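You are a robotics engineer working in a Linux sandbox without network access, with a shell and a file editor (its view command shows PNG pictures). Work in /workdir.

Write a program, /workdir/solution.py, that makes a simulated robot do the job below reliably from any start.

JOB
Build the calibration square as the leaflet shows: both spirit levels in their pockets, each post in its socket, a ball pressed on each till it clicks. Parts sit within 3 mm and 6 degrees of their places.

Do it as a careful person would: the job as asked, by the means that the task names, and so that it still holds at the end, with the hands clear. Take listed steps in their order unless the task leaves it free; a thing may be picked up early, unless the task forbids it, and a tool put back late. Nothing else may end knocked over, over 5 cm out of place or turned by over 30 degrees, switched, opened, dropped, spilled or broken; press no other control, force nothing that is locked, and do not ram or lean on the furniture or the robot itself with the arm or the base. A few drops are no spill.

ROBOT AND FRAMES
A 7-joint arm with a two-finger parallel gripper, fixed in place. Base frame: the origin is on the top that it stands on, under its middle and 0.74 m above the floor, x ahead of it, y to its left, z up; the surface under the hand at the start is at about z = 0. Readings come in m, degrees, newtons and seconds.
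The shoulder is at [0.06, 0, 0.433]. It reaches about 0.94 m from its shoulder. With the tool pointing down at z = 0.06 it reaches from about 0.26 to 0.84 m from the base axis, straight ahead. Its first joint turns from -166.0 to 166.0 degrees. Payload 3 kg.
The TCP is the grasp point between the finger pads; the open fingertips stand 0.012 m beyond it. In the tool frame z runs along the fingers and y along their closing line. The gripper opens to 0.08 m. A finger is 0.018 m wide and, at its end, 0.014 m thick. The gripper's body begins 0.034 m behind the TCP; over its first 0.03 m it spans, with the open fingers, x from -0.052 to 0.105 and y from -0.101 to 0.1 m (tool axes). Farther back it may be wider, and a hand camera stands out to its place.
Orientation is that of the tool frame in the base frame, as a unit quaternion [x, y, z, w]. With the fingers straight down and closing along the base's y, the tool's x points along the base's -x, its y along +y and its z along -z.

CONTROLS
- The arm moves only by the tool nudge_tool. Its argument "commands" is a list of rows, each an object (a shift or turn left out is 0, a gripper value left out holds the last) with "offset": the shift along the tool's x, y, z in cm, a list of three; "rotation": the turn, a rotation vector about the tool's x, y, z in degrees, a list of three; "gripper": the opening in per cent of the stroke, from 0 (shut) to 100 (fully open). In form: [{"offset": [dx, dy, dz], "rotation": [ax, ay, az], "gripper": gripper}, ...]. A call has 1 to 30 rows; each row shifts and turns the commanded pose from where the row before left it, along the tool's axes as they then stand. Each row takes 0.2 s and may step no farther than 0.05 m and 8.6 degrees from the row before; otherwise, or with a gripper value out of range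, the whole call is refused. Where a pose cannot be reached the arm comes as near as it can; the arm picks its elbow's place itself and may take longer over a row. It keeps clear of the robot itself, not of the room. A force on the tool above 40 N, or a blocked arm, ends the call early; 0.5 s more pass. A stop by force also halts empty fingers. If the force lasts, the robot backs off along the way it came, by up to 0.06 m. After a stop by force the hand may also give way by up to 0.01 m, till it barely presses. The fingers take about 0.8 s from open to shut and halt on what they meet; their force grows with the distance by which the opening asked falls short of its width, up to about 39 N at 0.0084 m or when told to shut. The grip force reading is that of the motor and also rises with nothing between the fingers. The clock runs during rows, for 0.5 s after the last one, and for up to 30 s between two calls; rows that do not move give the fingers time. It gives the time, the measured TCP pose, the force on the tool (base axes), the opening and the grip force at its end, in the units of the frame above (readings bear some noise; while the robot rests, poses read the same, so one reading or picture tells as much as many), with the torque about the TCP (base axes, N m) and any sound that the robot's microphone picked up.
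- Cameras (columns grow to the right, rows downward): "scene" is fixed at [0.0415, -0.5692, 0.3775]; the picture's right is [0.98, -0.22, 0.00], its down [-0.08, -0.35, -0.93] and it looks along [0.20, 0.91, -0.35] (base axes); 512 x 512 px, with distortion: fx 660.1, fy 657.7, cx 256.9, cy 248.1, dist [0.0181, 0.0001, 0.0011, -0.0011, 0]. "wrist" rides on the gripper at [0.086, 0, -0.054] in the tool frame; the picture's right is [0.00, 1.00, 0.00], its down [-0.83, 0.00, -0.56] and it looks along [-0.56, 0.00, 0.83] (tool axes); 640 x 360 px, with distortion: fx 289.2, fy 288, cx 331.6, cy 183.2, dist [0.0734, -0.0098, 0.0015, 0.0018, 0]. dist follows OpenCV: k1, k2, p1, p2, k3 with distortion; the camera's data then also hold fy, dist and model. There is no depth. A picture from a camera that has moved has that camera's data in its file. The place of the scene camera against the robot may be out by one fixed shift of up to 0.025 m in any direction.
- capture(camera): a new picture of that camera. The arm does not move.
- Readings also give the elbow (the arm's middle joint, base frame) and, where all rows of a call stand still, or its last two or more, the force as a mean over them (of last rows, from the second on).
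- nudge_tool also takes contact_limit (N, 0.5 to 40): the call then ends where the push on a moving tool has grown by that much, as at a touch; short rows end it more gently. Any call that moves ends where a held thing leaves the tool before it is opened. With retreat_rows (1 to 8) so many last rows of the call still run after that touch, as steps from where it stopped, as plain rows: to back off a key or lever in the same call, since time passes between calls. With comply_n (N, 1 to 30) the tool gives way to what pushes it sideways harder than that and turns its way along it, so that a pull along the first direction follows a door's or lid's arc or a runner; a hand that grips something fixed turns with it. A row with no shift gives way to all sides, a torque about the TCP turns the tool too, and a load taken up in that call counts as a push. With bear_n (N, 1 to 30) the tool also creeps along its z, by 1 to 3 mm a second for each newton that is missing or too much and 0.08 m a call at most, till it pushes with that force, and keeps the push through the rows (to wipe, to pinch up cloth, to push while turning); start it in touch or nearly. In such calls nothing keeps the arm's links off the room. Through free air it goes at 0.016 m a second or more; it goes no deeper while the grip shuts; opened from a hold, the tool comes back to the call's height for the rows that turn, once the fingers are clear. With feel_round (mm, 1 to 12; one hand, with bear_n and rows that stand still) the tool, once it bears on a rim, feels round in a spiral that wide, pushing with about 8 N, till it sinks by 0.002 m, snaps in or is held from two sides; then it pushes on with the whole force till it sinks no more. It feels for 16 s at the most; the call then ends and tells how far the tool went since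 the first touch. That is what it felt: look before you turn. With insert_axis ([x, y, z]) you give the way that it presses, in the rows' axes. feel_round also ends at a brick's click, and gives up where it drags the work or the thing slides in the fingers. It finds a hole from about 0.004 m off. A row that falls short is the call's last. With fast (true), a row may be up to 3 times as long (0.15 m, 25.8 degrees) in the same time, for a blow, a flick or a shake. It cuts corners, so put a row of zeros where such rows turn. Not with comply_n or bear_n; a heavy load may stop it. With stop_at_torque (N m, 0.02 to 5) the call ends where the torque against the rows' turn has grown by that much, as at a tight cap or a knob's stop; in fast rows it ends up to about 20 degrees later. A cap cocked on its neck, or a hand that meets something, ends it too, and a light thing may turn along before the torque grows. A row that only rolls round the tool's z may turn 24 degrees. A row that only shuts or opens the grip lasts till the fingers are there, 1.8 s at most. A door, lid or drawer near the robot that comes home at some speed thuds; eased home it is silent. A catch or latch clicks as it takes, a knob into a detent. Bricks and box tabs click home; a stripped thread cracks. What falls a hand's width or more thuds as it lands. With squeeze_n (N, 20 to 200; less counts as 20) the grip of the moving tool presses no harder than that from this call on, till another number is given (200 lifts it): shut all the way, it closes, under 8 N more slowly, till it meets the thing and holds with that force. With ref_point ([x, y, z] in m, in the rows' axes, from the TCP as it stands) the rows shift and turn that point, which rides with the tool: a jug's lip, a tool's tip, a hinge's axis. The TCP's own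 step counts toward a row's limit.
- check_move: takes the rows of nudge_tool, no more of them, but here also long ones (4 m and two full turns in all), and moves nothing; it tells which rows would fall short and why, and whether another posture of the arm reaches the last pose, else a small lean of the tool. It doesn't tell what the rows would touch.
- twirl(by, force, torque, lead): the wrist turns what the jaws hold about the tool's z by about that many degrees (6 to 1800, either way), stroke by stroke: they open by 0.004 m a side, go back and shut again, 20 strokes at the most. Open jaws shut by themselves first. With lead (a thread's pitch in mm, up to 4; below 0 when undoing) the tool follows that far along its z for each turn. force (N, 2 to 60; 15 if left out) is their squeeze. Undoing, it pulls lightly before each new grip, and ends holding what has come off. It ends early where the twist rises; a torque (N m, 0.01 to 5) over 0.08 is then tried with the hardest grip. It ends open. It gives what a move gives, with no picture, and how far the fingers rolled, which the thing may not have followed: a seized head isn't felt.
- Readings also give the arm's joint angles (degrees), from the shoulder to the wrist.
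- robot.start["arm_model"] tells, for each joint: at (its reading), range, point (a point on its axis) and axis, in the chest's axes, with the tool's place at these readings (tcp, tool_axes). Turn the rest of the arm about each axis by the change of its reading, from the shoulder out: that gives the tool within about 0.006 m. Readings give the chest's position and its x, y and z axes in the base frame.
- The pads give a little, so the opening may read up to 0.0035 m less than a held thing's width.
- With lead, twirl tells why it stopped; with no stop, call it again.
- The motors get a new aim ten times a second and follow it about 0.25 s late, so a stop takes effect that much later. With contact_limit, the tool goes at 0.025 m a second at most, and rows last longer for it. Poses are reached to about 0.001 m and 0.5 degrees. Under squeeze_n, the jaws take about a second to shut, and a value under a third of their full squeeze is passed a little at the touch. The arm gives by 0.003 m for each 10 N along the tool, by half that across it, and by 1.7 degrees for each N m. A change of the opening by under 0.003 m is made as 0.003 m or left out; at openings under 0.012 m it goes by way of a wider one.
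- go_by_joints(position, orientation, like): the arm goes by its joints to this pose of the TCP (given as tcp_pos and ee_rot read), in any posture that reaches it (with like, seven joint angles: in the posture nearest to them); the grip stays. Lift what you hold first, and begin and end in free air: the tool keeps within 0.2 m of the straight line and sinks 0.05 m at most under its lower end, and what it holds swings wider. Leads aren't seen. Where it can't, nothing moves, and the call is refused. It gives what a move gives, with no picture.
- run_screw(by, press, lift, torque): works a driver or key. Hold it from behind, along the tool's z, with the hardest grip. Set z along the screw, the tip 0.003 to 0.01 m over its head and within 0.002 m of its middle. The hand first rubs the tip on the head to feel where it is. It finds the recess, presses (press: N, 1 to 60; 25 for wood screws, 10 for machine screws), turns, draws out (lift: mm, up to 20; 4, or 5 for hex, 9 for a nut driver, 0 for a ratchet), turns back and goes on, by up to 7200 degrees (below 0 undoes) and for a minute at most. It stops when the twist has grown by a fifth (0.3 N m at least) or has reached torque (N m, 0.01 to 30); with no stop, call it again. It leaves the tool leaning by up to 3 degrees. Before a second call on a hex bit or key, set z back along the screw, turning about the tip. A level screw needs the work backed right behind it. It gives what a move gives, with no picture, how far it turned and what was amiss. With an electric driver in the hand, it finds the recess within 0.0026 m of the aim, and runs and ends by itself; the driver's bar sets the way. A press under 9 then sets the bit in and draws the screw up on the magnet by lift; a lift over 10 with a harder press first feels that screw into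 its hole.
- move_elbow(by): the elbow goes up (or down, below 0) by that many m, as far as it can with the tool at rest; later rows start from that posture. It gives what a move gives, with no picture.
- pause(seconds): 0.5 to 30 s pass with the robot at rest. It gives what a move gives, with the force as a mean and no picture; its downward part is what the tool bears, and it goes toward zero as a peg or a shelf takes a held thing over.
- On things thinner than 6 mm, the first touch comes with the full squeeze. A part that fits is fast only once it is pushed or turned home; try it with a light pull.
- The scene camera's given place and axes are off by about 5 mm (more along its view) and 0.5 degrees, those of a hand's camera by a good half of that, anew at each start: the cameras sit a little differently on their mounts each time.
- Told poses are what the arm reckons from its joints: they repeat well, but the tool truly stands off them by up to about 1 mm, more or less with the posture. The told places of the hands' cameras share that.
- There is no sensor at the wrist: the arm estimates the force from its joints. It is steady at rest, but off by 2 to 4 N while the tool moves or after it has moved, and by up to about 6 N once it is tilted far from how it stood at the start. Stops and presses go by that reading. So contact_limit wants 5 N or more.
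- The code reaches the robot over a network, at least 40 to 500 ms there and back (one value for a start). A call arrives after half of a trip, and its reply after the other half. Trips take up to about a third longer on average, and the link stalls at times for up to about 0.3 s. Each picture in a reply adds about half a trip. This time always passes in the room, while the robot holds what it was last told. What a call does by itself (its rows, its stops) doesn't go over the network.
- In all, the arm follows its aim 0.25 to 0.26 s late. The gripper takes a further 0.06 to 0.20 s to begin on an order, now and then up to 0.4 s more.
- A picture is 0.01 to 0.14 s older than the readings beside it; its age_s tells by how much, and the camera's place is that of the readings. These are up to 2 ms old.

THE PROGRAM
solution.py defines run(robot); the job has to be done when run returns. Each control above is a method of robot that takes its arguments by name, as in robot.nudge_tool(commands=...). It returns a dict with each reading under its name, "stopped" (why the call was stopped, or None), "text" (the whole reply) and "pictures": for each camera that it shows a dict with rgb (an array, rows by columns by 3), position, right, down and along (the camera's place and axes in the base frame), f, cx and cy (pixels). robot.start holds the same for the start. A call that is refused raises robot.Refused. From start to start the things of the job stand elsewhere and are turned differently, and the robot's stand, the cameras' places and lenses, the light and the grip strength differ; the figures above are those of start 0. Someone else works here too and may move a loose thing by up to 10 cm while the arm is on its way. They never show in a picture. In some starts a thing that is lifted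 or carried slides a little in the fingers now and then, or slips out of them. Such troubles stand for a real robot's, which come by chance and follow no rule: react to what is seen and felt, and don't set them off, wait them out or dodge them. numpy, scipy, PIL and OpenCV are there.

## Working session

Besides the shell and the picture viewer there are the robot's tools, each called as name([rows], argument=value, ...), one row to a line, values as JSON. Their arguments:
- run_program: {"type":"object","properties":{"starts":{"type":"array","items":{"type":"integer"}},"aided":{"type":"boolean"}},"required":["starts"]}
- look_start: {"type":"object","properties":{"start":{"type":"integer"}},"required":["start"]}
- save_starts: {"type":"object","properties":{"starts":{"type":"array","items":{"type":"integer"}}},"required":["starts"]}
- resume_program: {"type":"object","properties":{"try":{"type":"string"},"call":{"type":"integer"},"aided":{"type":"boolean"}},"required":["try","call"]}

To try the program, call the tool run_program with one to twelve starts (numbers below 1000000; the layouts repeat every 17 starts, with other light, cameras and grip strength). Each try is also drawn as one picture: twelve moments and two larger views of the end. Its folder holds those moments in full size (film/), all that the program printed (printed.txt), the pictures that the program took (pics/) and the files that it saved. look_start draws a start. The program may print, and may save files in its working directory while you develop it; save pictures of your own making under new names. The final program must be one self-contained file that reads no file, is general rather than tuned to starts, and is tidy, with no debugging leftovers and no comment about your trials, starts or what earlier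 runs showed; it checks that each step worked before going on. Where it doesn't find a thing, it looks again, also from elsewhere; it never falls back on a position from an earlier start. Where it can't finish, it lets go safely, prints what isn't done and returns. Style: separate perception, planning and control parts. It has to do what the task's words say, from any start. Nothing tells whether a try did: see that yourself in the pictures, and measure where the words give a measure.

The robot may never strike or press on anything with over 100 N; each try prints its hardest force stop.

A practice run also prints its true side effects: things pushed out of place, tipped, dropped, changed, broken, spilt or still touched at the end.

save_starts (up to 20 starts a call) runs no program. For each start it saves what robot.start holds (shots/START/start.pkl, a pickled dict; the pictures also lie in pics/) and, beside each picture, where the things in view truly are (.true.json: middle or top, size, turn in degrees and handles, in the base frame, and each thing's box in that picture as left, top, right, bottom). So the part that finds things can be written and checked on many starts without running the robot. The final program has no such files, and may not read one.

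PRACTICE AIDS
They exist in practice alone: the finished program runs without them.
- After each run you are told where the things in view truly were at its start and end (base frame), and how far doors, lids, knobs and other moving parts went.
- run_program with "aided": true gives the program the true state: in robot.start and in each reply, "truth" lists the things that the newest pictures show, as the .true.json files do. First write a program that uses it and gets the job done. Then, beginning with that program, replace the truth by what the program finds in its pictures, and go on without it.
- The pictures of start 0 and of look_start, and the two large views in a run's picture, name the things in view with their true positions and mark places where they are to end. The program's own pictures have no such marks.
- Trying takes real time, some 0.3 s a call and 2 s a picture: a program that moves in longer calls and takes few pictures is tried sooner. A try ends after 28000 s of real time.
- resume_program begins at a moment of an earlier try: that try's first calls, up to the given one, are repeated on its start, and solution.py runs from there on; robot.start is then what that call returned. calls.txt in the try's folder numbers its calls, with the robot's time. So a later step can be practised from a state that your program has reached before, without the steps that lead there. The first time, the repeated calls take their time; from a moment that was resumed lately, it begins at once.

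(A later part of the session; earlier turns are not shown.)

run_program(starts=[64,65,66,67,68,69,70,71,72,73,74,75], aided=true)

```text
start 64: the program ran to its end; ended at 577 s after 410 calls; force stops 0; side effects: none; picture: runs/026_start64/film.png
truly, at the start (base frame, m): calibration frame middle [0.104, 0.514, 0.016], turned 25.0 degrees; spirit level middle [0.375, 0.501, 0.008], turned 127.0 degrees; spirit level middle [0.352, 0.163, 0.008], turned -52.0 degrees; red post middle [0.224, 0.739, 0.032], turned -51.0 degrees; yellow post middle [0.16, 0.816, 0.052], turned -51.0 degrees; green post middle [0.255, 0.701, 0.042], turned -51.0 degrees; blue post middle [0.192, 0.778, 0.062], turned -51.0 degrees; marker ball middle [0.346, 0.195, 0.01], turned 114.0 degrees; marker ball middle [0.203, 0.244, 0.01], turned -40.0 degrees; marker ball middle [0.211, 0.102, 0.01], turned -180.0 degrees; marker ball middle [0.398, 0.173, 0.01], turned 152.0 degrees; ball board middle [0.3, 0.24, 0.009], turned -90.0 degrees; leaflet middle [0.558, 0.507, 0.133], turned -91.0 degrees; post board middle [0.208, 0.759, 0.01], turned -51.0 degrees
truly, at the end (base frame, m): calibration frame middle [0.104, 0.514, 0.016], turned 25.0 degrees; spirit level middle [0.176, 0.474, 0.026], turned -155.0 degrees; spirit level middle [0.004, 0.467, 0.026], turned 116.0 degrees; yellow post middle [0.119, 0.447, 0.064], turned 123.0 degrees; green post middle [0.232, 0.5, 0.054], turned 112.0 degrees; blue post middle [-0.024, 0.528, 0.074], turned 157.0 degrees; marker ball middle [-0.024, 0.528, 0.132], turned 154.0 degrees; marker ball middle [0.119, 0.447, 0.112], turned -90.0 degrees; marker ball middle [0.211, 0.102, 0.01], turned -180.0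 degrees; marker ball middle [0.232, 0.5, 0.092], turned 147.0 degrees; leaflet middle [0.558, 0.507, 0.133], turned -91.0 degrees; post board middle [0.208, 0.758, 0.01], turned -50.0 degrees; ball board middle [0.3, 0.24, 0.009], turned -90.0 degrees
At the red post: the red post slipped out of the fingers.
At the red post: no part for it is in reach.
At the red post: no part for it is in reach.
At the red post: no part for it is in reach.
At the red post: no part for it is in reach.
At the red post: no part for it is in reach.
At the red post: no part for it is in reach.
At the red post: no part for it is in reach.
At the ball on the yellow post: the ball is turned otherwise than it seemed.
At the red post: no part for it is in reach.
At the red post: no part for it is in reach.
Not done: the red post.
Not done: the ball on the red post.
real 740 s cpu 89 s calls 411

start 65: the program ran to its end; ended at 589 s after 425 calls; force stops 0; side effects: none; picture: runs/026_start65/film.png
truly, at the start (base frame, m): calibration frame middle [0.396, 0.281, 0.016], turned 8.0 degrees; spirit level middle [0.737, 0.454, 0.008], turned 139.0 degrees; spirit level middle [0.588, 0.452, 0.008], turned -136.0 degrees; red post middle [0.136, 0.327, 0.032], turned -11.0 degrees; yellow post middle [0.038, 0.346, 0.052], turned -11.0 degrees; green post middle [0.186, 0.318, 0.042], turned -11.0 degrees; blue post middle [0.087, 0.337, 0.062], turned -11.0 degrees; marker ball middle [0.683, 0.345, 0.01], turned 74.0 degrees; marker ball middle [0.617, 0.443, 0.01], turned 159.0 degrees; marker ball middle [0.738, 0.224, 0.01], turned 117.0 degrees; marker ball middle [0.679, 0.134, 0.01], turned -115.0 degrees; ball board middle [0.66, 0.3, 0.009], turned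 0.0 degrees
truly, at the end (base frame, m): calibration frame middle [0.396, 0.281, 0.016], turned 8.0 degrees; spirit level middle [0.287, 0.267, 0.026], turned -82.0 degrees; spirit level middle [0.452, 0.22, 0.026], turned -172.0 degrees; red post middle [0.296, 0.199, 0.044], turned 0.0 degrees; yellow post middle [0.39, 0.212, 0.064], turned 11.0 degrees; green post middle [0.514, 0.228, 0.054], turned -31.0 degrees; blue post middle [0.278, 0.333, 0.074], turned -18.0 degrees; marker ball middle [0.39, 0.212, 0.112], turned -24.0 degrees; marker ball middle [0.278, 0.333, 0.132], turned -61.0 degrees; marker ball middle [0.514, 0.228, 0.092], turned -4.0 degrees; marker ball middle [0.296, 0.199, 0.072], turned -126.0 degrees; leaflet middle [0.305, 0.525, 0.133], turned -3.0 degrees; ball board middle [0.66, 0.3, 0.009], turned 0.0 degrees
At the level in the long arm: the frame is no longer where it was.
At the level in the long arm: the frame is no longer where it was.
real 773 s cpu 69 s calls 426

start 66: the program ran to its end; ended at 518 s after 363 calls; force stops 2, the hardest at 40 N; side effects: none; picture: runs/026_start66/film.png
truly, at the start (base frame, m): calibration frame middle [0.199, -0.317, 0.016], turned -74.0 degrees; spirit level middle [0.105, -0.763, 0.008], turned -136.0 degrees; spirit level middle [0.063, -0.583, 0.008], turned 38.0 degrees; red post middle [0.302, -0.072, 0.032], turned -59.0 degrees; yellow post middle [0.251, 0.014, 0.052], turned -59.0 degrees; green post middle [0.328, -0.114, 0.042], turned -59.0 degrees; blue post middle [0.276, -0.029, 0.062], turned -59.0 degrees; marker ball middle [0.227, -0.521, 0.01], turned -130.0 degrees; marker ball middle [0.276, -0.778, 0.01], turned 34.0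 degrees; marker ball middle [0.36, -0.484, 0.01], turned -83.0 degrees; marker ball middle [0.216, -0.647, 0.01], turned 83.0 degrees
truly, at the end (base frame, m): calibration frame middle [0.199, -0.317, 0.016], turned -74.0 degrees; spirit level middle [0.169, -0.211, 0.026], turned 16.0 degrees; spirit level middle [0.147, -0.382, 0.026], turned -74.0 degrees; red post middle [0.104, -0.23, 0.044], turned -119.0 degrees; yellow post middle [0.13, -0.321, 0.064], turned 165.0 degrees; green post middle [0.164, -0.442, 0.054], turned -118.0 degrees; blue post middle [0.234, -0.193, 0.074], turned -88.0 degrees; marker ball middle [0.104, -0.23, 0.072], turned -113.0 degrees; marker ball middle [0.234, -0.193, 0.132], turned -131.0 degrees; marker ball middle [0.13, -0.321, 0.112], turned -22.0 degrees; marker ball middle [0.164, -0.442, 0.092], turned -52.0 degrees; leaflet middle [0.52, -0.285, 0.133], turned -100.0 degrees; ball board middle [0.3, -0.61, 0.009], turned -90.0 degrees
real 686 s cpu 66 s calls 364

start 67: the program ran to its end; ended at 666 s after 462 calls; force stops 0; side effects: none; picture: runs/026_start67/film.png
truly, at the start (base frame, m): calibration frame middle [0.439, 0.048, 0.016], turned -111.0 degrees; spirit level middle [0.638, -0.003, 0.008], turned 26.0 degrees; spirit level middle [0.826, 0.009, 0.008], turned -49.0 degrees; red post middle [0.269, 0.315, 0.032], turned -2.0 degrees; yellow post middle [0.169, 0.318, 0.052], turned -2.0 degrees; green post middle [0.319, 0.313, 0.042], turned -2.0 degrees; blue post middle [0.219, 0.317, 0.062], turned -2.0 degrees; marker ball middle [0.749, 0.213, 0.022], turned -14.0 degrees; marker ball middle [0.835, 0.316, 0.01], turned 72.0 degrees; marker ball middle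 [0.427, 0.327, 0.01], turned -177.0 degrees; marker ball middle [0.651, 0.333, 0.01], turned 67.0 degrees; ball board middle [0.705, 0.209, 0.009], turned -7.0 degrees
truly, at the end (base frame, m): calibration frame middle [0.439, 0.048, 0.016], turned -111.0 degrees; spirit level middle [0.359, 0.028, 0.026], turned -111.0 degrees; spirit level middle [0.479, 0.151, 0.026], turned 159.0 degrees; red post middle [0.415, 0.175, 0.044], turned 67.0 degrees; yellow post middle [0.381, 0.087, 0.064], turned 103.0 degrees; green post middle [0.336, -0.03, 0.054], turned -53.0 degrees; blue post middle [0.541, 0.127, 0.074], turned 82.0 degrees; marker ball middle [0.381, 0.087, 0.112], turned -110.0 degrees; marker ball middle [0.541, 0.127, 0.132], turned -145.0 degrees; marker ball middle [0.336, -0.03, 0.092], turned -139.0 degrees; marker ball middle [0.415, 0.175, 0.072], turned 60.0 degrees; post board middle [0.244, 0.316, 0.01], turned -2.0 degrees; leaflet middle [0.445, 0.492, 0.133], turned 7.0 degrees; ball board middle [0.705, 0.209, 0.009], turned -7.0 degrees
real 819 s cpu 76 s calls 463

start 68: the program ran to its end; ended at 952 s after 382 calls; force stops 0; side effects: none; picture: runs/026_start68/film.png
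truly, at the start (base frame, m): calibration frame middle [0.214, 0.32, 0.016], turned -150.0 degrees; spirit level middle [0.158, 0.09, 0.008], turned 156.0 degrees; spirit level middle [0.228, 0.13, 0.008], turned 123.0 degrees; red post middle [0.282, 0.583, 0.032], turned -110.0 degrees; yellow post middle [0.316, 0.677, 0.052], turned -110.0 degrees; green post middle [0.265, 0.536, 0.042], turned -110.0 degrees; blue post middle [0.299, 0.63, 0.062], turned -110.0 degrees; marker ball middle [0.344, -0.079, 0.01], turned 83.0 degrees; marker ball middle [0.27, -0.127, 0.01], turned -97.0 degrees; marker ball middle [0.207, -0.027, 0.01], turned -175.0 degrees; marker ball middle [0.374, 0.046, 0.01], turned 158.0 degrees; leaflet middle [0.535, 0.384, 0.133], turned -87.0 degrees; ball board middle [0.3, 0.04, 0.009], turned -90.0 degrees
truly, at the end (base frame, m): calibration frame middle [0.214, 0.32, 0.016], turned -150.0 degrees; spirit level middle [0.31, 0.374, 0.026], turned -60.0 degrees; spirit level middle [0.138, 0.354, 0.026], turned -150.0 degrees; red post middle [0.275, 0.433, 0.044], turned -121.0 degrees; yellow post middle [0.193, 0.386, 0.064], turned -111.0 degrees; green post middle [0.085, 0.324, 0.054], turned -111.0 degrees; blue post middle [0.343, 0.317, 0.074], turned 131.0 degrees; marker ball middle [0.085, 0.324, 0.092], turned -142.0 degrees; marker ball middle [0.277, -0.161, 0.01], turned 90.0 degrees; marker ball middle [0.193, 0.386, 0.112], turned -115.0 degrees; marker ball middle [0.275, 0.433, 0.072], turned -80.0 degrees; leaflet middle [0.535, 0.384, 0.133], turned -87.0 degrees; post board middle [0.291, 0.606, 0.01], turned -110.0 degrees
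At the level in the short arm: the arm cannot go down here.
At the level in the short arm: things lie otherwise than planned.
At the ball on the yellow post: the ball slipped out of the fingers.
At the ball on the blue post: there is no free route.
At the ball on the blue post: there is no free route.
At the ball on the blue post: there is no free route.
At the ball on the blue post: there is no free route.
At the ball on the blue post: there is no free route.
At the ball on the blue post: there is no free route.
At the ball on the blue post: there is no free route.
At the ball on the blue post: there is no free route.
At the ball on the blue post: there is no free route.
At the ball on the blue post: there is no free route.
At the ball on the blue post: there is no free route.
At the ball on the blue post: there is no free route.
At the ball on the blue post: there is no free route.
At the ball on the blue post: there is no free route.
At the ball on the blue post: there is no free route.
Not done: the ball on the blue post.
real 2399 s cpu 1529 s calls 383

start 69: the program ran to its end; ended at 600 s after 406 calls; force stops 0; side effects: none; picture: runs/026_start69/film.png
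truly, at the start (base frame, m): calibration frame middle [0.414, 0.106, 0.016], turned -104.0 degrees; spirit level middle [0.377, 0.28, 0.008], turned -3.0 degrees; spirit level middle [0.617, 0.376, 0.008], turned -102.0 degrees; red post middle [0.314, 0.332, 0.032], turned 2.0 degrees; yellow post middle [0.214, 0.329, 0.052], turned 2.0 degrees; green post middle [0.364, 0.334, 0.042], turned 2.0 degrees; blue post middle [0.264, 0.331, 0.062], turned 2.0 degrees; marker ball middle [0.766, 0.309, 0.022], turned -54.0 degrees; marker ball middle [0.799, 0.18, 0.01], turned 27.0 degrees; marker ball middle [0.542, 0.325, 0.01], turned 81.0 degrees; marker ball middle [0.618, 0.134, 0.01], turned -172.0 degrees; post board middle [0.289, 0.332, 0.01], turned 2.0 degrees; leaflet middle [0.413, 0.532, 0.133], turned 3.0 degrees
truly, at the end (base frame, m): calibration frame middle [0.413, 0.106, 0.016], turned -104.0 degrees; spirit level middle [0.44, 0.213, 0.026], turned -13.0 degrees; spirit level middle [0.337, 0.075, 0.026], turned -104.0 degrees; red post middle [0.374, 0.229, 0.044], turned 79.0 degrees; yellow post middle [0.351, 0.137, 0.064], turned -11.0 degrees; green post middle [0.321, 0.015, 0.054], turned -11.0 degrees; blue post middle [0.505, 0.197, 0.074], turned -103.0 degrees; marker ball middle [0.505, 0.197, 0.132], turned 111.0 degrees; marker ball middle [0.374, 0.229, 0.072], turned -92.0 degrees; marker ball middle [0.321, 0.015, 0.092], turned 39.0 degrees; marker ball middle [0.351, 0.137, 0.112], turned 171.0 degrees; post board middle [0.289, 0.332, 0.01], turned 2.0 degrees
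At the ball on the red post: the ball is no longer where it was.
real 753 s cpu 77 s calls 407

start 70: the program ran to its end; ended at 519 s after 353 calls; force stops 0; side effects: none; picture: runs/026_start70/film.png
truly, at the start (base frame, m): calibration frame middle [0.357, 0.214, 0.016], turned -83.0 degrees; spirit level middle [0.519, 0.185, 0.008], turned 40.0 degrees; spirit level middle [0.672, 0.163, 0.008], turned 91.0 degrees; red post middle [0.136, 0.415, 0.032], turned -35.0 degrees; yellow post middle [0.054, 0.472, 0.052], turned -35.0 degrees; green post middle [0.177, 0.387, 0.042], turned -35.0 degrees; blue post middle [0.095, 0.444, 0.062], turned -35.0 degrees; marker ball middle [0.756, 0.175, 0.01], turned -37.0 degrees; marker ball middle [0.628, 0.118, 0.01], turned 165.0 degrees; marker ball middle [0.54, 0.117, 0.01], turned -43.0 degrees; marker ball middle [0.553, 0.379, 0.01], turned 141.0 degrees; leaflet middle [0.501, 0.524, 0.133], turned -4.0 degrees; post board middle [0.115, 0.43, 0.01], turned -35.0 degrees
truly, at the end (base frame, m): calibration frame middle [0.357, 0.214, 0.016], turned -83.0 degrees; spirit level middle [0.344, 0.323, 0.026], turned 7.0 degrees; spirit level middle [0.296, 0.158, 0.026], turned 98.0 degrees; red post middle [0.277, 0.315, 0.044], turned -118.0 degrees; yellow post middle [0.288, 0.221, 0.064], turned -117.0 degrees; green post middle [0.303, 0.097, 0.054], turned -56.0 degrees; blue post middle [0.411, 0.331, 0.074], turned -162.0 degrees; marker ball middle [0.277, 0.315, 0.072], turned -134.0 degrees; marker ball middle [0.303, 0.097, 0.092], turned 157.0 degrees; marker ball middle [0.288, 0.221, 0.112], turned -35.0 degrees; marker ball middle [0.411, 0.331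, 0.132], turned 150.0 degrees
At the level in the long arm: the spirit level is no longer where it was.
real 700 s cpu 73 s calls 354

start 71: the program ran to its end; ended at 483 s after 370 calls; force stops 0; side effects: none; picture: runs/026_start71/film.png
truly, at the start (base frame, m): calibration frame middle [0.102, -0.267, 0.016], turned -163.0 degrees; spirit level middle [0.062, -0.704, 0.008], turned -143.0 degrees; spirit level middle [0.159, -0.63, 0.008], turned -110.0 degrees; red post middle [0.287, -0.028, 0.032], turned -122.0 degrees; yellow post middle [0.34, 0.057, 0.052], turned -122.0 degrees; green post middle [0.261, -0.07, 0.042], turned -122.0 degrees; blue post middle [0.314, 0.015, 0.062], turned -122.0 degrees; marker ball middle [0.322, -0.268, 0.01], turned 86.0 degrees; marker ball middle [0.245, -0.645, 0.01], turned -118.0 degrees; marker ball middle [0.251, -0.719, 0.01], turned -177.0 degrees; marker ball middle [0.375, -0.359, 0.01], turned -33.0 degrees; leaflet middle [0.53, -0.289, 0.133], turned -88.0 degrees; ball board middle [0.3, -0.61, 0.009], turned -90.0 degrees
truly, at the end (base frame, m): calibration frame middle [0.102, -0.267, 0.016], turned -163.0 degrees; spirit level middle [0.207, -0.235, 0.026], turned -73.0 degrees; spirit level middle [0.036, -0.217, 0.026], turned 17.0 degrees; red post middle [0.187, -0.17, 0.044], turned -89.0 degrees; yellow post middle [0.096, -0.198, 0.064], turned 151.0 degrees; green post middle [-0.023, -0.235, 0.054], turned 152.0 degrees; blue post middle [0.227, -0.299, 0.074], turned 179.0 degrees; marker ball middle [0.187, -0.17, 0.072], turned 59.0 degrees; marker ball middle [0.096, -0.198, 0.112], turned -40.0 degrees; marker ball middle [-0.023, -0.235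, 0.092], turned -114.0 degrees; marker ball middle [0.227, -0.299, 0.132], turned -90.0 degrees; ball board middle [0.3, -0.61, 0.009], turned -90.0 degrees; leaflet middle [0.53, -0.289, 0.133], turned -88.0 degrees
real 679 s cpu 78 s calls 371

start 72: the program ran to its end; ended at 674 s after 433 calls; force stops 0; side effects: none; picture: runs/026_start72/film.png
truly, at the start (base frame, m): calibration frame middle [0.49, 0.286, 0.016], turned -105.0 degrees; spirit level middle [0.04, 0.327, 0.008], turned -44.0 degrees; spirit level middle [0.148, 0.306, 0.008], turned -172.0 degrees; red post middle [0.784, 0.273, 0.032], turned 148.0 degrees; yellow post middle [0.869, 0.22, 0.052], turned 148.0 degrees; green post middle [0.742, 0.299, 0.042], turned 148.0 degrees; blue post middle [0.827, 0.247, 0.062], turned 148.0 degrees; marker ball middle [0.297, 0.331, 0.01], turned 164.0 degrees; marker ball middle [0.283, 0.28, 0.01], turned 74.0 degrees; marker ball middle [0.117, 0.267, 0.01], turned 34.0 degrees; marker ball middle [0.271, 0.209, 0.01], turned -23.0 degrees; leaflet middle [0.59, -0.053, 0.133], turned 168.0 degrees
truly, at the end (base frame, m): calibration frame middle [0.49, 0.286, 0.016], turned -105.0 degrees; spirit level middle [0.412, 0.258, 0.026], turned -106.0 degrees; spirit level middle [0.52, 0.392, 0.026], turned -16.0 degrees; red post middle [0.454, 0.41, 0.044], turned 14.0 degrees; yellow post middle [0.429, 0.318, 0.064], turned -2.0 degrees; green post middle [0.396, 0.198, 0.054], turned -4.0 degrees; blue post middle [0.585, 0.374, 0.074], turned -3.0 degrees; marker ball middle [0.429, 0.318, 0.112], turned 178.0 degrees; marker ball middle [0.396, 0.198, 0.092], turned 178.0 degrees; marker ball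 middle [0.585, 0.374, 0.132], turned -71.0 degrees; marker ball middle [0.454, 0.41, 0.072], turned 23.0 degrees; leaflet middle [0.59, -0.053, 0.133], turned 168.0 degrees; post board middle [0.806, 0.26, 0.01], turned 148.0 degrees
At the level in the short arm: the spirit level does not seem to sit right.
At the yellow post: no part for it is in reach.
At the yellow post: no part for it is in reach.
At the yellow post: no part for it is in reach.
At the ball on the red post: the ball is no longer where it was.
At the ball on the blue post: the ball is turned otherwise than it seemed.
real 842 s cpu 107 s calls 434

start 73: the program ran to its end; ended at 639 s after 446 calls; force stops 0; side effects: none; picture: runs/026_start73/film.png
truly, at the start (base frame, m): calibration frame middle [0.532, -0.18, 0.016], turned 98.0 degrees; spirit level middle [0.233, -0.23, 0.008], turned 38.0 degrees; spirit level middle [0.242, -0.117, 0.008], turned -135.0 degrees; red post middle [0.774, -0.187, 0.032], turned -155.0 degrees; yellow post middle [0.865, -0.145, 0.052], turned -155.0 degrees; green post middle [0.729, -0.208, 0.042], turned -155.0 degrees; blue post middle [0.82, -0.166, 0.062], turned -155.0 degrees; marker ball middle [0.103, -0.27, 0.01], turned 119.0 degrees; marker ball middle [0.183, -0.237, 0.01], turned -121.0 degrees; marker ball middle [0.363, -0.375, 0.009], turned -140.0 degrees; marker ball middle [0.133, -0.371, 0.01], turned -12.0 degrees; leaflet middle [0.52, -0.486, 0.133], turned 179.0 degrees; ball board middle [0.283, -0.324, 0.009], turned -175.0 degrees; post board middle [0.797, -0.177, 0.01], turned -155.0 degrees
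truly, at the end (base frame, m): calibration frame middle [0.532, -0.18, 0.016], turned 98.0 degrees; spirit level middle [0.592, -0.123, 0.026], turned -82.0 degrees; spirit level middle [0.546, -0.289, 0.026], turned -172.0 degrees; red post middle [0.614, -0.28, 0.044], turned -57.0 degrees; yellow post middle [0.601, -0.186, 0.064], turned -8.0 degrees; green post middle [0.584, -0.062, 0.054], turned -176.0 degrees; blue post middle [0.48, -0.298, 0.074], turned 1.0 degrees; marker ball middle [0.584, -0.062, 0.092], turned 112.0 degrees; marker ball middle [0.601, -0.186, 0.112], turned -50.0 degrees; marker ball middle [0.48, -0.298, 0.132], turned 37.0 degrees; marker ball middle [0.614, -0.28, 0.072], turned -169.0 degrees; post board middle [0.797, -0.176, 0.01], turned -155.0 degrees
At the ball on the red post: the ball is no longer where it was.
real 844 s cpu 96 s calls 447

start 74: the program ran to its end; ended at 687 s after 473 calls; force stops 0; side effects: none; picture: runs/026_start74/film.png
truly, at the start (base frame, m): calibration frame middle [0.501, 0.084, 0.016], turned -133.0 degrees; spirit level middle [0.163, -0.189, 0.008], turned 147.0 degrees; spirit level middle [0.291, 0.004, 0.008], turned -91.0 degrees; red post middle [0.675, 0.308, 0.032], turned -159.0 degrees; yellow post middle [0.768, 0.344, 0.052], turned -159.0 degrees; green post middle [0.628, 0.29, 0.042], turned -159.0 degrees; blue post middle [0.722, 0.326, 0.062], turned -159.0 degrees; marker ball middle [0.242, -0.231, 0.01], turned 24.0 degrees; marker ball middle [0.201, -0.149, 0.01], turned 49.0 degrees; marker ball middle [0.29, 0.05, 0.01], turned -61.0 degrees; marker ball middle [0.388, -0.098, 0.022], turned -158.0 degrees; post board middle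 [0.698, 0.317, 0.01], turned -159.0 degrees
truly, at the end (base frame, m): calibration frame middle [0.501, 0.084, 0.016], turned -133.0 degrees; spirit level middle [0.418, 0.095, 0.026], turned -133.0 degrees; spirit level middle [0.577, 0.164, 0.026], turned 137.0 degrees; red post middle [0.527, 0.21, 0.044], turned 51.0 degrees; yellow post middle [0.462, 0.141, 0.064], turned 6.0 degrees; green post middle [0.376, 0.05, 0.054], turned 6.0 degrees; blue post middle [0.625, 0.118, 0.074], turned 158.0 degrees; marker ball middle [0.625, 0.118, 0.132], turned 158.0 degrees; marker ball middle [0.462, 0.141, 0.112], turned -175.0 degrees; marker ball middle [0.527, 0.21, 0.072], turned -45.0 degrees; marker ball middle [0.376, 0.05, 0.092], turned -66.0 degrees; leaflet middle [0.668, -0.059, 0.133], turned -138.0 degrees; ball board middle [0.341, -0.134, 0.009], turned -128.0 degrees; post board middle [0.698, 0.317, 0.01], turned -159.0 degrees
At the ball on the red post: the ball is no longer where it was.
At the ball on the blue post: the ball is turned otherwise than it seemed.
At the ball on the blue post: the ball is turned otherwise than it seemed.
real 907 s cpu 128 s calls 474

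start 75: the program ran to its end; ended at 587 s after 386 calls; force stops 0; side effects: none; picture: runs/026_start75/film.png
truly, at the start (base frame, m): calibration frame middle [0.533, 0.269, 0.016], turned -38.0 degrees; spirit level middle [0.441, 0.141, 0.008], turned 65.0 degrees; spirit level middle [0.257, -0.151, 0.008], turned 114.0 degrees; red post middle [0.713, 0.384, 0.032], turned -119.0 degrees; yellow post middle [0.762, 0.472, 0.052], turned -119.0 degrees; green post middle [0.689, 0.341, 0.042], turned -119.0 degrees; blue post middle [0.738, 0.428, 0.062], turned -119.0 degrees; marker ball middle [0.429, -0.056, 0.01], turned 114.0 degrees; marker ball middle [0.534, -0.015, 0.01], turned -132.0 degrees; marker ball middle [0.429, 0.082, 0.01], turned -102.0 degrees; marker ball middle [0.342, 0.16, 0.01], turned 38.0 degrees
truly, at the end (base frame, m): calibration frame middle [0.533, 0.269, 0.016], turned -38.0 degrees; spirit level middle [0.53, 0.187, 0.026], turned 142.0 degrees; spirit level middle [0.446, 0.337, 0.026], turned -127.0 degrees; red post middle [0.405, 0.283, 0.044], turned 68.0 degrees; yellow post middle [0.48, 0.225, 0.064], turned 68.0 degrees; green post middle [0.579, 0.149, 0.054], turned 25.0 degrees; blue post middle [0.487, 0.39, 0.074], turned 71.0 degrees; marker ball middle [0.579, 0.149, 0.092], turned 44.0 degrees; marker ball middle [0.405, 0.283, 0.072], turned -139.0 degrees; marker ball middle [0.48, 0.225, 0.112], turned -170.0 degrees; marker ball middle [0.487, 0.39, 0.132], turned 61.0 degrees; ball board middle [0.382, -0.043, 0.009], turned -135.0 degrees
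At the level in the long arm: the spirit level is no longer where it was.
real 773 s cpu 65 s calls 387
```

```bash
cd /workdir/dev; ls; wc -l src/*.py; ls /workdir/runs | tail -15
```

```text
a.png
b.png
b1.py
b2.py
b3.py
b4.py
b5.py
ba0.py
bc.py
build.py
c1.py
calls.py
cam.py
ce.py
ce2.py
ce3.py
chk.py
crops.py
cs.py
d1.py
d2.py
d3.py
d4.py
d5.py
d6.py
d7.py
d8.py
ds.py
e1.py
e2.py
e3.py
e4.py
e5.py
ed.py
fh.py
fk0.py
fr.py
h0.py
h1.py
h2.py
hand0.py
he.py
he2.py
he3.py
he4.py
he5.py
hs.py
hv.py
kin0.py
lib.py
logwrap.py
lp.py
lp2.py
lp3.py
lr.py
meas.py
meas2.py
mont.py
ms0.png
ms1.png
ms2.png
mw0.png
mw1.png
mw2.png
new_track.py
ns.py
ns2.py
ns3.py
old_new_collar.txt
p1.py
pe.py
pics.py
plotlay.py
pt.py
pt2.py
pt3.py
r1.py
r2.py
replay.py
s1.py
s2.py
sl.py
sl2.py
sp.py
src
st.py
t1.py
t2.py
t3.py
t4.py
t5.py
t6.py
t7.py
t8.py
t9.py
te.py
tile.py
tr.sh
trap.py
truth.py
truthlog.py
ts.py
tw.py
ws.py
x_oracle.py
x_probe.py
x_probe2.py
x_survey.py
xlib.py
   438 src/10_geometry.py
   234 src/20_views.py
   127 src/30_finding.py
   338 src/32_parts.py
   167 src/34_tracking.py
   134 src/40_planning.py
    77 src/42_looking.py
   278 src/44_grasping.py
   114 src/50_control.py
   188 src/52_hand.py
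   137 src/60_job.py
  2232 total
025_start61
025_start62
025_start63
026_start64
026_start65
026_start66
026_start67
026_start68
026_start69
026_start70
026_start71
026_start72
026_start73
026_start74
026_start75
```

```bash
cd /workdir/dev; cat src/60_job.py
```

```text
# =============================================================================================
# The job
# =============================================================================================

class Job:
    """Looks the table over, fills the places in the leaflet's order, and checks the work."""

    LOOKS_A_ROUND, ROUNDS = 3, 6
    TRIES_A_PLACE = 15

    def __init__(self, robot):
        self.arm, self.world = Arm(robot), World()
        self.hand = Hand(self.arm, self.world)
        self.avoided = []
        self.tries = dict.fromkeys(self.world.places, 0)
        self.once_filled = set()

    @contextmanager
    def noting_setbacks(self, doing):
        try:
            yield
        except Setback as setback:
            print(f"{doing}: {setback}.")

    def survey(self):
        """Looks all round from high up, then from wherever that tells most."""
        views, tools = [self.arm.look()], panorama(self.arm.tool)
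        self.arm.slide(shifted(self.arm.aim, (tools[0] - self.arm.aim)[:3, 3]), step=0.04)
        for tool, joints, reached in zip(tools, *solve_joints(np.array(tools))):
            with self.noting_setbacks("Looking round"):
                if reached:
                    self.arm.follow([joints], tool)
                    views.append(self.arm.look())
        update_world(self.world, views, calibrate=True)
        self.search([], self.world.things, views)

    def search(self, hints, wanted, survey_views=None):
        """Looks from one new place after another, near the hints first, till the wanted things and those just lost are found."""
        world, arm, surveying = self.world, self.arm, survey_views is not None
        if world.hold is None and arm.opening < STROKE - 0.005:
            arm.grip(STROKE)
        views = survey_views or [arm.look().past(world.hold)]
        for done in range(self.ROUNDS):
            lost = [thing for thing in world.missing if thing in wanted or thing.last_seen is not None]
            if done > surveying and not lost:
                break
            where = hints + [thing.last_seen for thing in lost if thing.last_seen is not None]
            for lookout in plan_looks(world, views, where if done < self.ROUNDS // 2 else [], arm.joints, self.LOOKS_A_ROUND):
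                with self.noting_setbacks("Looking round"):
                    self.hand.travel(lookout.joints, lookout.tool)
                    views.append(self.hand.look())
            update_world(world, views, calibrate=surveying)
        for thing in world.things:
            thing.last_seen = None

    def open_places(self):
        """The places that are still to fill and whose holders stand ready, in their order."""
        return [place for place in self.world.places if place.occupant is None and place.ready and self.tries[place] < self.TRIES_A_PLACE]

    def work_at(self, place):
        """Brings a part to the place, or a step nearer to it."""
        world = self.world
        if world.hold is None:
            way = plan_pick(world, place, self.avoided)
            if way is None:
                self.tries[place] += self.TRIES_A_PLACE // 3
                raise Setback("no part for it is in reach")
            self.attempt(self.hand.take, way)
        way = way_to_put(world, world.hold, place, self.avoided) if world.hold.part in place.parts else None
        if way is not None:
            self.attempt(self.hand.put, way)
        else:
            self.set_down()
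            self.search([self.arm.tool[:3, 3]], [])

    def set_down(self):
        way = way_to_stopover(self.world, self.world.hold, free_spots(self.world), self.avoided)
        if way is None:
            raise Setback("there is nowhere to put the part")
        self.attempt(self.hand.put, way)
        self.avoided.append((way.tool, Setback.blame))

    def attempt(self, step, way):
        """Takes a step along a way; a way that fails is shunned from then on."""
        try:
            step(way)
        except Setback as setback:
            self.avoided.append((way.tool, setback.blame))
            raise

    def build(self):
        """Fills the open places. One that was given up is tried again when another has been filled, for that may have made room."""
        while self.open_places():
            place = self.open_places()[0]
            self.tries[place] += 1
            try:
                self.work_at(place)
            except Setback as setback:
                print(f"At {place.name}: {setback}.")
                self.recover(place, setback)
            if place.occupant is not None and place not in self.once_filled:
                self.once_filled.add(place)
                self.tries = {other: min(count, 2 * self.TRIES_A_PLACE // 3) for other, count in self.tries.items()}

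    def recover(self, place, setback):
        """Backs off and, unless all is plain, looks how things stand."""
        spot = self.arm.tool[:3, 3]
        with self.noting_setbacks("Backing off"):
            self.hand.back_off()
            if isinstance(setback, Mismatch):
                return
            self.hand.rise()
        self.search([spot], place.parts + [place.holder])

    def let_go(self):
        """Sets down whatever is still in the hand, and takes the hand away."""
        for _ in range(3):
            with self.noting_setbacks("Letting go"):
                self.hand.back_off()
                if self.world.hold is not None:
                    self.set_down()
                self.hand.rise()
                return

    def run(self):
        self.survey()
        while self.open_places():
            self.build()
            self.search([place.pose[:3, 3] for place in self.world.places if place.occupant and place.ready], [])
        self.let_go()
        for place in self.world.places:
            if place.occupant is None or not place.ready:
                print(f"Not done: {place.name}.")


def run(robot):
    Job(robot).run()
```

```bash
cd /workdir/dev; cat src/40_planning.py src/42_looking.py
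```

```text
# =============================================================================================
# Planning
# =============================================================================================

CARRY_ROOM = 0.033
JOINT_MARGIN = np.radians([4, 4, 4, 1.5, 4, 3, 8])
STRAIGHT_ELBOW = np.radians(27)


def elbow_up_posture(tools):
    """The joints that bring the tool near each pose with the arm in one upright plane."""
    wrist = tools[:, :3, 3] - WRIST_TO_TCP * tools[:, :3, 2] - SHOULDER
    heading = np.arctan2(wrist[:, 1], wrist[:, 0])
    lean = np.arctan2(tools[:, 0, 2] * np.cos(heading) + tools[:, 1, 2] * np.sin(heading), -tools[:, 2, 2])
    out = np.hypot(wrist[:, 0], wrist[:, 1]) - LINKS[6][0] * np.cos(lean)
    rise = wrist[:, 2] - LINKS[6][0] * np.sin(lean)
    crank, upper, fore = LINKS[3][0], LINKS[2][1], LINKS[4][1]
    a, b = np.hypot(upper, crank), np.hypot(fore, crank)
    span = np.clip(np.hypot(out, rise), 0.2, a + b - 0.004)
    joints = np.zeros((len(tools), 7))
    joints[:, 0] = heading
    joints[:, 1] = np.arctan2(out, rise) - np.arccos((a * a + span ** 2 - b * b) / (2 * a * span)) - np.arctan2(crank, upper)
    joints[:, 3] = np.pi - np.arccos((a * a + b * b - span ** 2) / (2 * a * b)) + STRAIGHT_ELBOW
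    joints[:, 5] = np.pi - joints[:, 1] - joints[:, 3] - lean
    rest = np.swapaxes(link_frames(joints)[:, -1, :3, :3], 1, 2) @ tools[:, :3, :3]
    roll, middle = np.arctan2(rest[:, 1, 0] - rest[:, 0, 1], rest[:, 0, 0] + rest[:, 1, 1]), JOINT_RANGE[6].mean()
    joints[:, 6] = (roll - middle + np.pi) % (2 * np.pi) - np.pi + middle
    return joints


def solve_joints(tools, near=None):
    """Joints for a stack of tool poses, and which of the poses they reach."""
    joints = elbow_up_posture(tools) if near is None else np.array(np.broadcast_to(near, (len(tools), 7)))
    low, high = JOINT_RANGE[:, 0] + JOINT_MARGIN, JOINT_RANGE[:, 1] - JOINT_MARGIN
    low[3] = STRAIGHT_ELBOW + np.radians(9)
    open_ = np.arange(len(tools))
    for _ in range(30):
        if not len(open_):
            break
        joints[open_] = np.clip(joints[open_], low, high)
        frames, goals = link_frames(joints[open_]), tools[open_]
        turn = Rotation.from_matrix(goals[:, :3, :3] @ np.swapaxes(frames[:, -1, :3, :3], 1, 2)).as_rotvec()
        error = np.hstack([goals[:, :3, 3] - frames[:, -1, :3, 3], 0.3 * turn])
        off = np.linalg.norm(error, axis=1) > 3e-4
        open_, frames, error = open_[off], frames[off], error[off]
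        axes = frames[:, :7, :3, 2] * JOINT_SIGN[:, None]
        effect = np.concatenate([np.cross(axes, frames[:, -1:, :3, 3] - frames[:, :7, :3, 3]), 0.3 * axes], axis=2)
        step = (effect @ np.linalg.solve(np.swapaxes(effect, 1, 2) @ effect + 5e-5 * np.eye(6), error[..., None]))[..., 0]
        joints[open_] += step * np.minimum(1, 0.3 / (np.abs(step).max(1, keepdims=True) + 1e-9))
    reached = np.ones(len(tools), bool)
    reached[open_] = False
    return joints, reached


def posture_cost(joints):
    """Grows as the arm stretches, twists out of its plane or nears a joint's end."""
    room = np.minimum(joints - JOINT_RANGE[:, 0], JOINT_RANGE[:, 1] - joints)
    cramped = np.maximum(0, 1 - room / np.radians([20, 15, 20, 8, 20, 15, 25])) ** 2
    stretched = np.maximum(0, 1 - (joints[..., 3] - STRAIGHT_ELBOW) / np.radians(35)) ** 2
    return 1.5 * cramped.sum(-1) + 3 * stretched + 0.6 * (joints[..., 2] ** 2 + joints[..., 4] ** 2)


def arm_clearance(joints, obstacles):
    """The gap that the arm keeps to the obstacles, the table and its own stand; its boxes are roomy on the side that folds."""
    frames = link_frames(joints)
    upper_arm, elbow, forearm, wrist = (boxes.at(frames[:, k]) for k, boxes in ARM_LINKS.items())
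    arm = upper_arm + elbow + forearm + wrist
    return np.minimum.reduce([clearance(arm, obstacles), lowest(arm), clearance(wrist, STAND) + 0.01, clearance(forearm, STAND) + 0.019])


def body_clearance(joints, hand, obstacles):
    """The gap that arm and hand keep to the obstacles, the table and the robot's stand in each posture."""
    hand = hand.at(link_frames(joints)[:, -1])
    return np.minimum.reduce([clearance(hand, obstacles + STAND), lowest(hand), arm_clearance(joints, obstacles)])


def joint_line(start, end):
    """Closely spaced postures from one to another."""
    count = int(np.abs(end - start) @ [0.8, 0.8, 0.5, 0.6, 0.3, 0.3, 0.12] / 0.012) + 2
    return np.linspace(start, end, count)


def raised_posture(joints, height):
    """A posture with the tool at least this high, drawn toward mid reach where it has to be."""
    tool = link_frames(joints)[-1]
    rise = np.array([0, 0, max(0.0, height - tool[2, 3])])
    out = (tool[:3, 3] - SHOULDER) * (1, 1, 0)
    inward = 0.52 * unit(out) - out
    options, reached = solve_joints(np.array([shifted(tool, rise + share * inward) for share in (0, 0.15, 0.35, 0.6, 1)]), joints)
    return options[reached.argmax()] if reached.any() else joints


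def low_route(start, goal, hand, obstacles, room_needed):
    """Postures between two others that keep the hand as low as the things on its way allow."""
    line, heights, stride = joint_line(start, goal), np.arange(0.04, 0.3, 0.01), 15
    tools = link_frames(line)[:, -1]
    tried = np.vstack([shifted(tools, (height - tools[:, 2, 3:]) * UP) for height in heights])
    blocked = (clearance(hand.at(tried), obstacles + STAND) < room_needed(tried) + 0.0015) | (lowest(hand.at(tried)) < CARRY_ROOM)
    levels = maximum_filter1d((blocked.reshape(len(heights), -1) * heights[:, None]).max(0) + 0.01, 2 * stride + 1)
    stops = np.linspace(0, len(line) - 1, (len(line) - 2) // stride + 2).round().astype(int)
    rise = levels[stops] - tools[stops, 2, 3]
    rise[[0, -1]] = np.maximum(rise[[0, -1]], 0)
    postures, reached = solve_joints(shifted(tools[stops], rise[:, None] * UP), line[stops])
    return list(postures[reached])


def raised_routes(start, goal):
    """Yields ever higher lists of postures between two others."""
    yield []
    for height in (0.12, 0.16, 0.2, 0.25, 0.3, 0.36, 0.43, 0.5):
        leave, arrive = raised_posture(start, height), raised_posture(goal, height)
        middle = link_frames((leave + arrive) / 2)[-1]
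        out = (middle[:3, 3] - SHOULDER) * (1, 1, 0)
        detours, reached = solve_joints(np.array([shifted(middle, radius * unit(out) - out) for radius in (0.4, 0.55)]), (leave + arrive) / 2)
        yield from [[arrive], [leave], [leave, arrive]] + [[leave, detour, arrive] for detour in detours[reached]]


def plan_route(start, goal, hand, obstacles, margin, low):
    """Postures to pass, each on a straight line in the joints from the last, or None. Near its ends, a route may be as tight as they are."""
    ends = body_clearance(np.array([start, goal]), hand, obstacles)
    end_points = link_frames(np.array([start, goal]))[:, -1, :3, 3]

    def room_needed(tools):
        travel = np.linalg.norm(tools[:, None, :3, 3] - end_points, axis=2)
        return np.minimum((ends - 0.002 + 0.12 * travel).min(1), margin)

    def is_free(route):
        postures = np.vstack([joint_line(a, b) for a, b in zip([start] + route, route)])
        return (body_clearance(postures, hand, obstacles) >= room_needed(link_frames(postures)[:, -1])).all()

    routes = chain([low_route(start, goal, hand, obstacles, room_needed)] if low else [], raised_routes(start, goal))
    return next(filter(is_free, (route + [goal] for route in routes)), None)


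# ----- Where to look -----

UNSEEN_ROOM = Boxes.spanning(((-1.2, 1.2), (-1.2, 1.2), (0, 0.28)))
LOOKOUT_HEIGHT = 0.38
FULL_COVER = 1.2

Lookout = namedtuple("Lookout", "tool joints cover")


def obstacles(world):
    """What the arm has to keep clear of; till the tall leaflet is found, that is all the room near the table."""
    return world.solids() if world.leaflet.pose is not None else UNSEEN_ROOM


def hand_boxes(world, opening):
    return PALM + finger_boxes(opening) + (world.hold.body if world.hold else Boxes())


def panorama(tool):
    """Tool poses that turn the camera all round, high over the place where the tool is."""
    position = np.append(tool[:2, 3], max(tool[2, 3], LOOKOUT_HEIGHT))
    heading = np.arctan2(position[1], position[0] - SHOULDER[0])
    return [tool_pose(position, heading + np.radians(turn), np.radians(5)) for turn in (95, 180, 270, 360)]


def cover(view, points, blockers):
    """How much a view tells of each point on the table."""
    return view.sees(points, blockers, border=12) * np.minimum(sharpness(view.eye, points), 0.6 * FULL_COVER)


def lookouts(world, centre):
    """Free tool poses round `centre` from which to view the table, and their joints."""
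    reach, heights = (0.2, [LOOKOUT_HEIGHT]) if world.leaflet.pose is None else (0.42, [0.22, 0.34])
    spots = np.vstack([ground_grid(centre, reach, 0.1, z).reshape(-1, 3) for z in heights])
    radius = np.linalg.norm((spots - SHOULDER)[:, :2], axis=1)
    spots = spots[(np.linalg.norm((spots - centre)[:, :2], axis=1) < reach + 0.01) & (radius > 0.3) & (radius < 0.72)]
    if world.leaflet.pose is not None:
        spots = spots[apply(inverse(world.leaflet.pose), spots)[:, 1] < 0]
    tools = np.array([tool_pose(spot, np.radians(yaw), np.radians(12)) for spot in spots for yaw in range(0, 360, 60)])
    joints, reached = solve_joints(tools)
    free = reached & (body_clearance(joints, hand_boxes(world, STROKE), obstacles(world)) >= ROOMY) & (posture_cost(joints) < 1.5)
    return tools[free], joints[free]


def plan_looks(world, views, hints, joints, count):
    """The next few lookouts: those that add most to what the views tell of the places where things are likely."""
    centre = world.frame.pose[:3, 3] if world.frame.pose is not None else views[0].tool[:3, 3]
    known = np.array([thing.middle for thing in world.things if thing.pose is not None and thing is not world.leaflet] + [centre])
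    points = ground_grid(centre, 0.72, 0.04, 0.01).reshape(-1, 3)
    points = points[within_reach(points)]

    def nearness(anchors, width):
        return np.exp(-np.linalg.norm((points[:, None] - anchors)[..., :2], axis=2).min(1) ** 2 / (2 * width ** 2))

    interest = 0.3 * nearness(centre[None], 0.3) + nearness(known, 0.1) + (12 * nearness(np.array(hints), 0.08) if hints else 0)
    doubtful = [part.middle for part in world.parts if part.pose is not None and part.place is None and not hints]
    points, interest = np.vstack([points, *doubtful]), np.append(interest, np.full(len(doubtful), 12.0))
    if world.leaflet.pose is None:
        points, interest = np.vstack([points, circle(0.38, 0.13, centre[:2])]), np.append(interest, np.full(32, 10.0))
    points, interest = points[interest > 0.05], interest[interest > 0.05]
    blockers = world.tall_solids()
    covered = sum(cover(view, points, blockers) for view in views)
    options = [Lookout(tool, posture, cover(views[0].from_tool(tool), points, blockers)) for tool, posture in zip(*lookouts(world, centre))]
    eyes, chosen = [view.eye for view in views], []

    def worth(option):
        eye = (option.tool @ CAMERA_IN_TOOL)[:3, 3]
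        gain = interest @ (np.exp(-2 * covered / FULL_COVER) * (1 - np.exp(-2 * option.cover / FULL_COVER)))
        return gain * min(1.0, np.linalg.norm(eyes - eye, axis=1).min() / 0.08) / (1 + 0.04 * np.abs(option.joints - joints).sum())

    while options and len(chosen) < count:
        chosen.append(max(options, key=worth))
        covered, joints = covered + chosen[-1].cover, chosen[-1].joints
        eyes.append((chosen[-1].tool @ CAMERA_IN_TOOL)[:3, 3])
    return chosen
```

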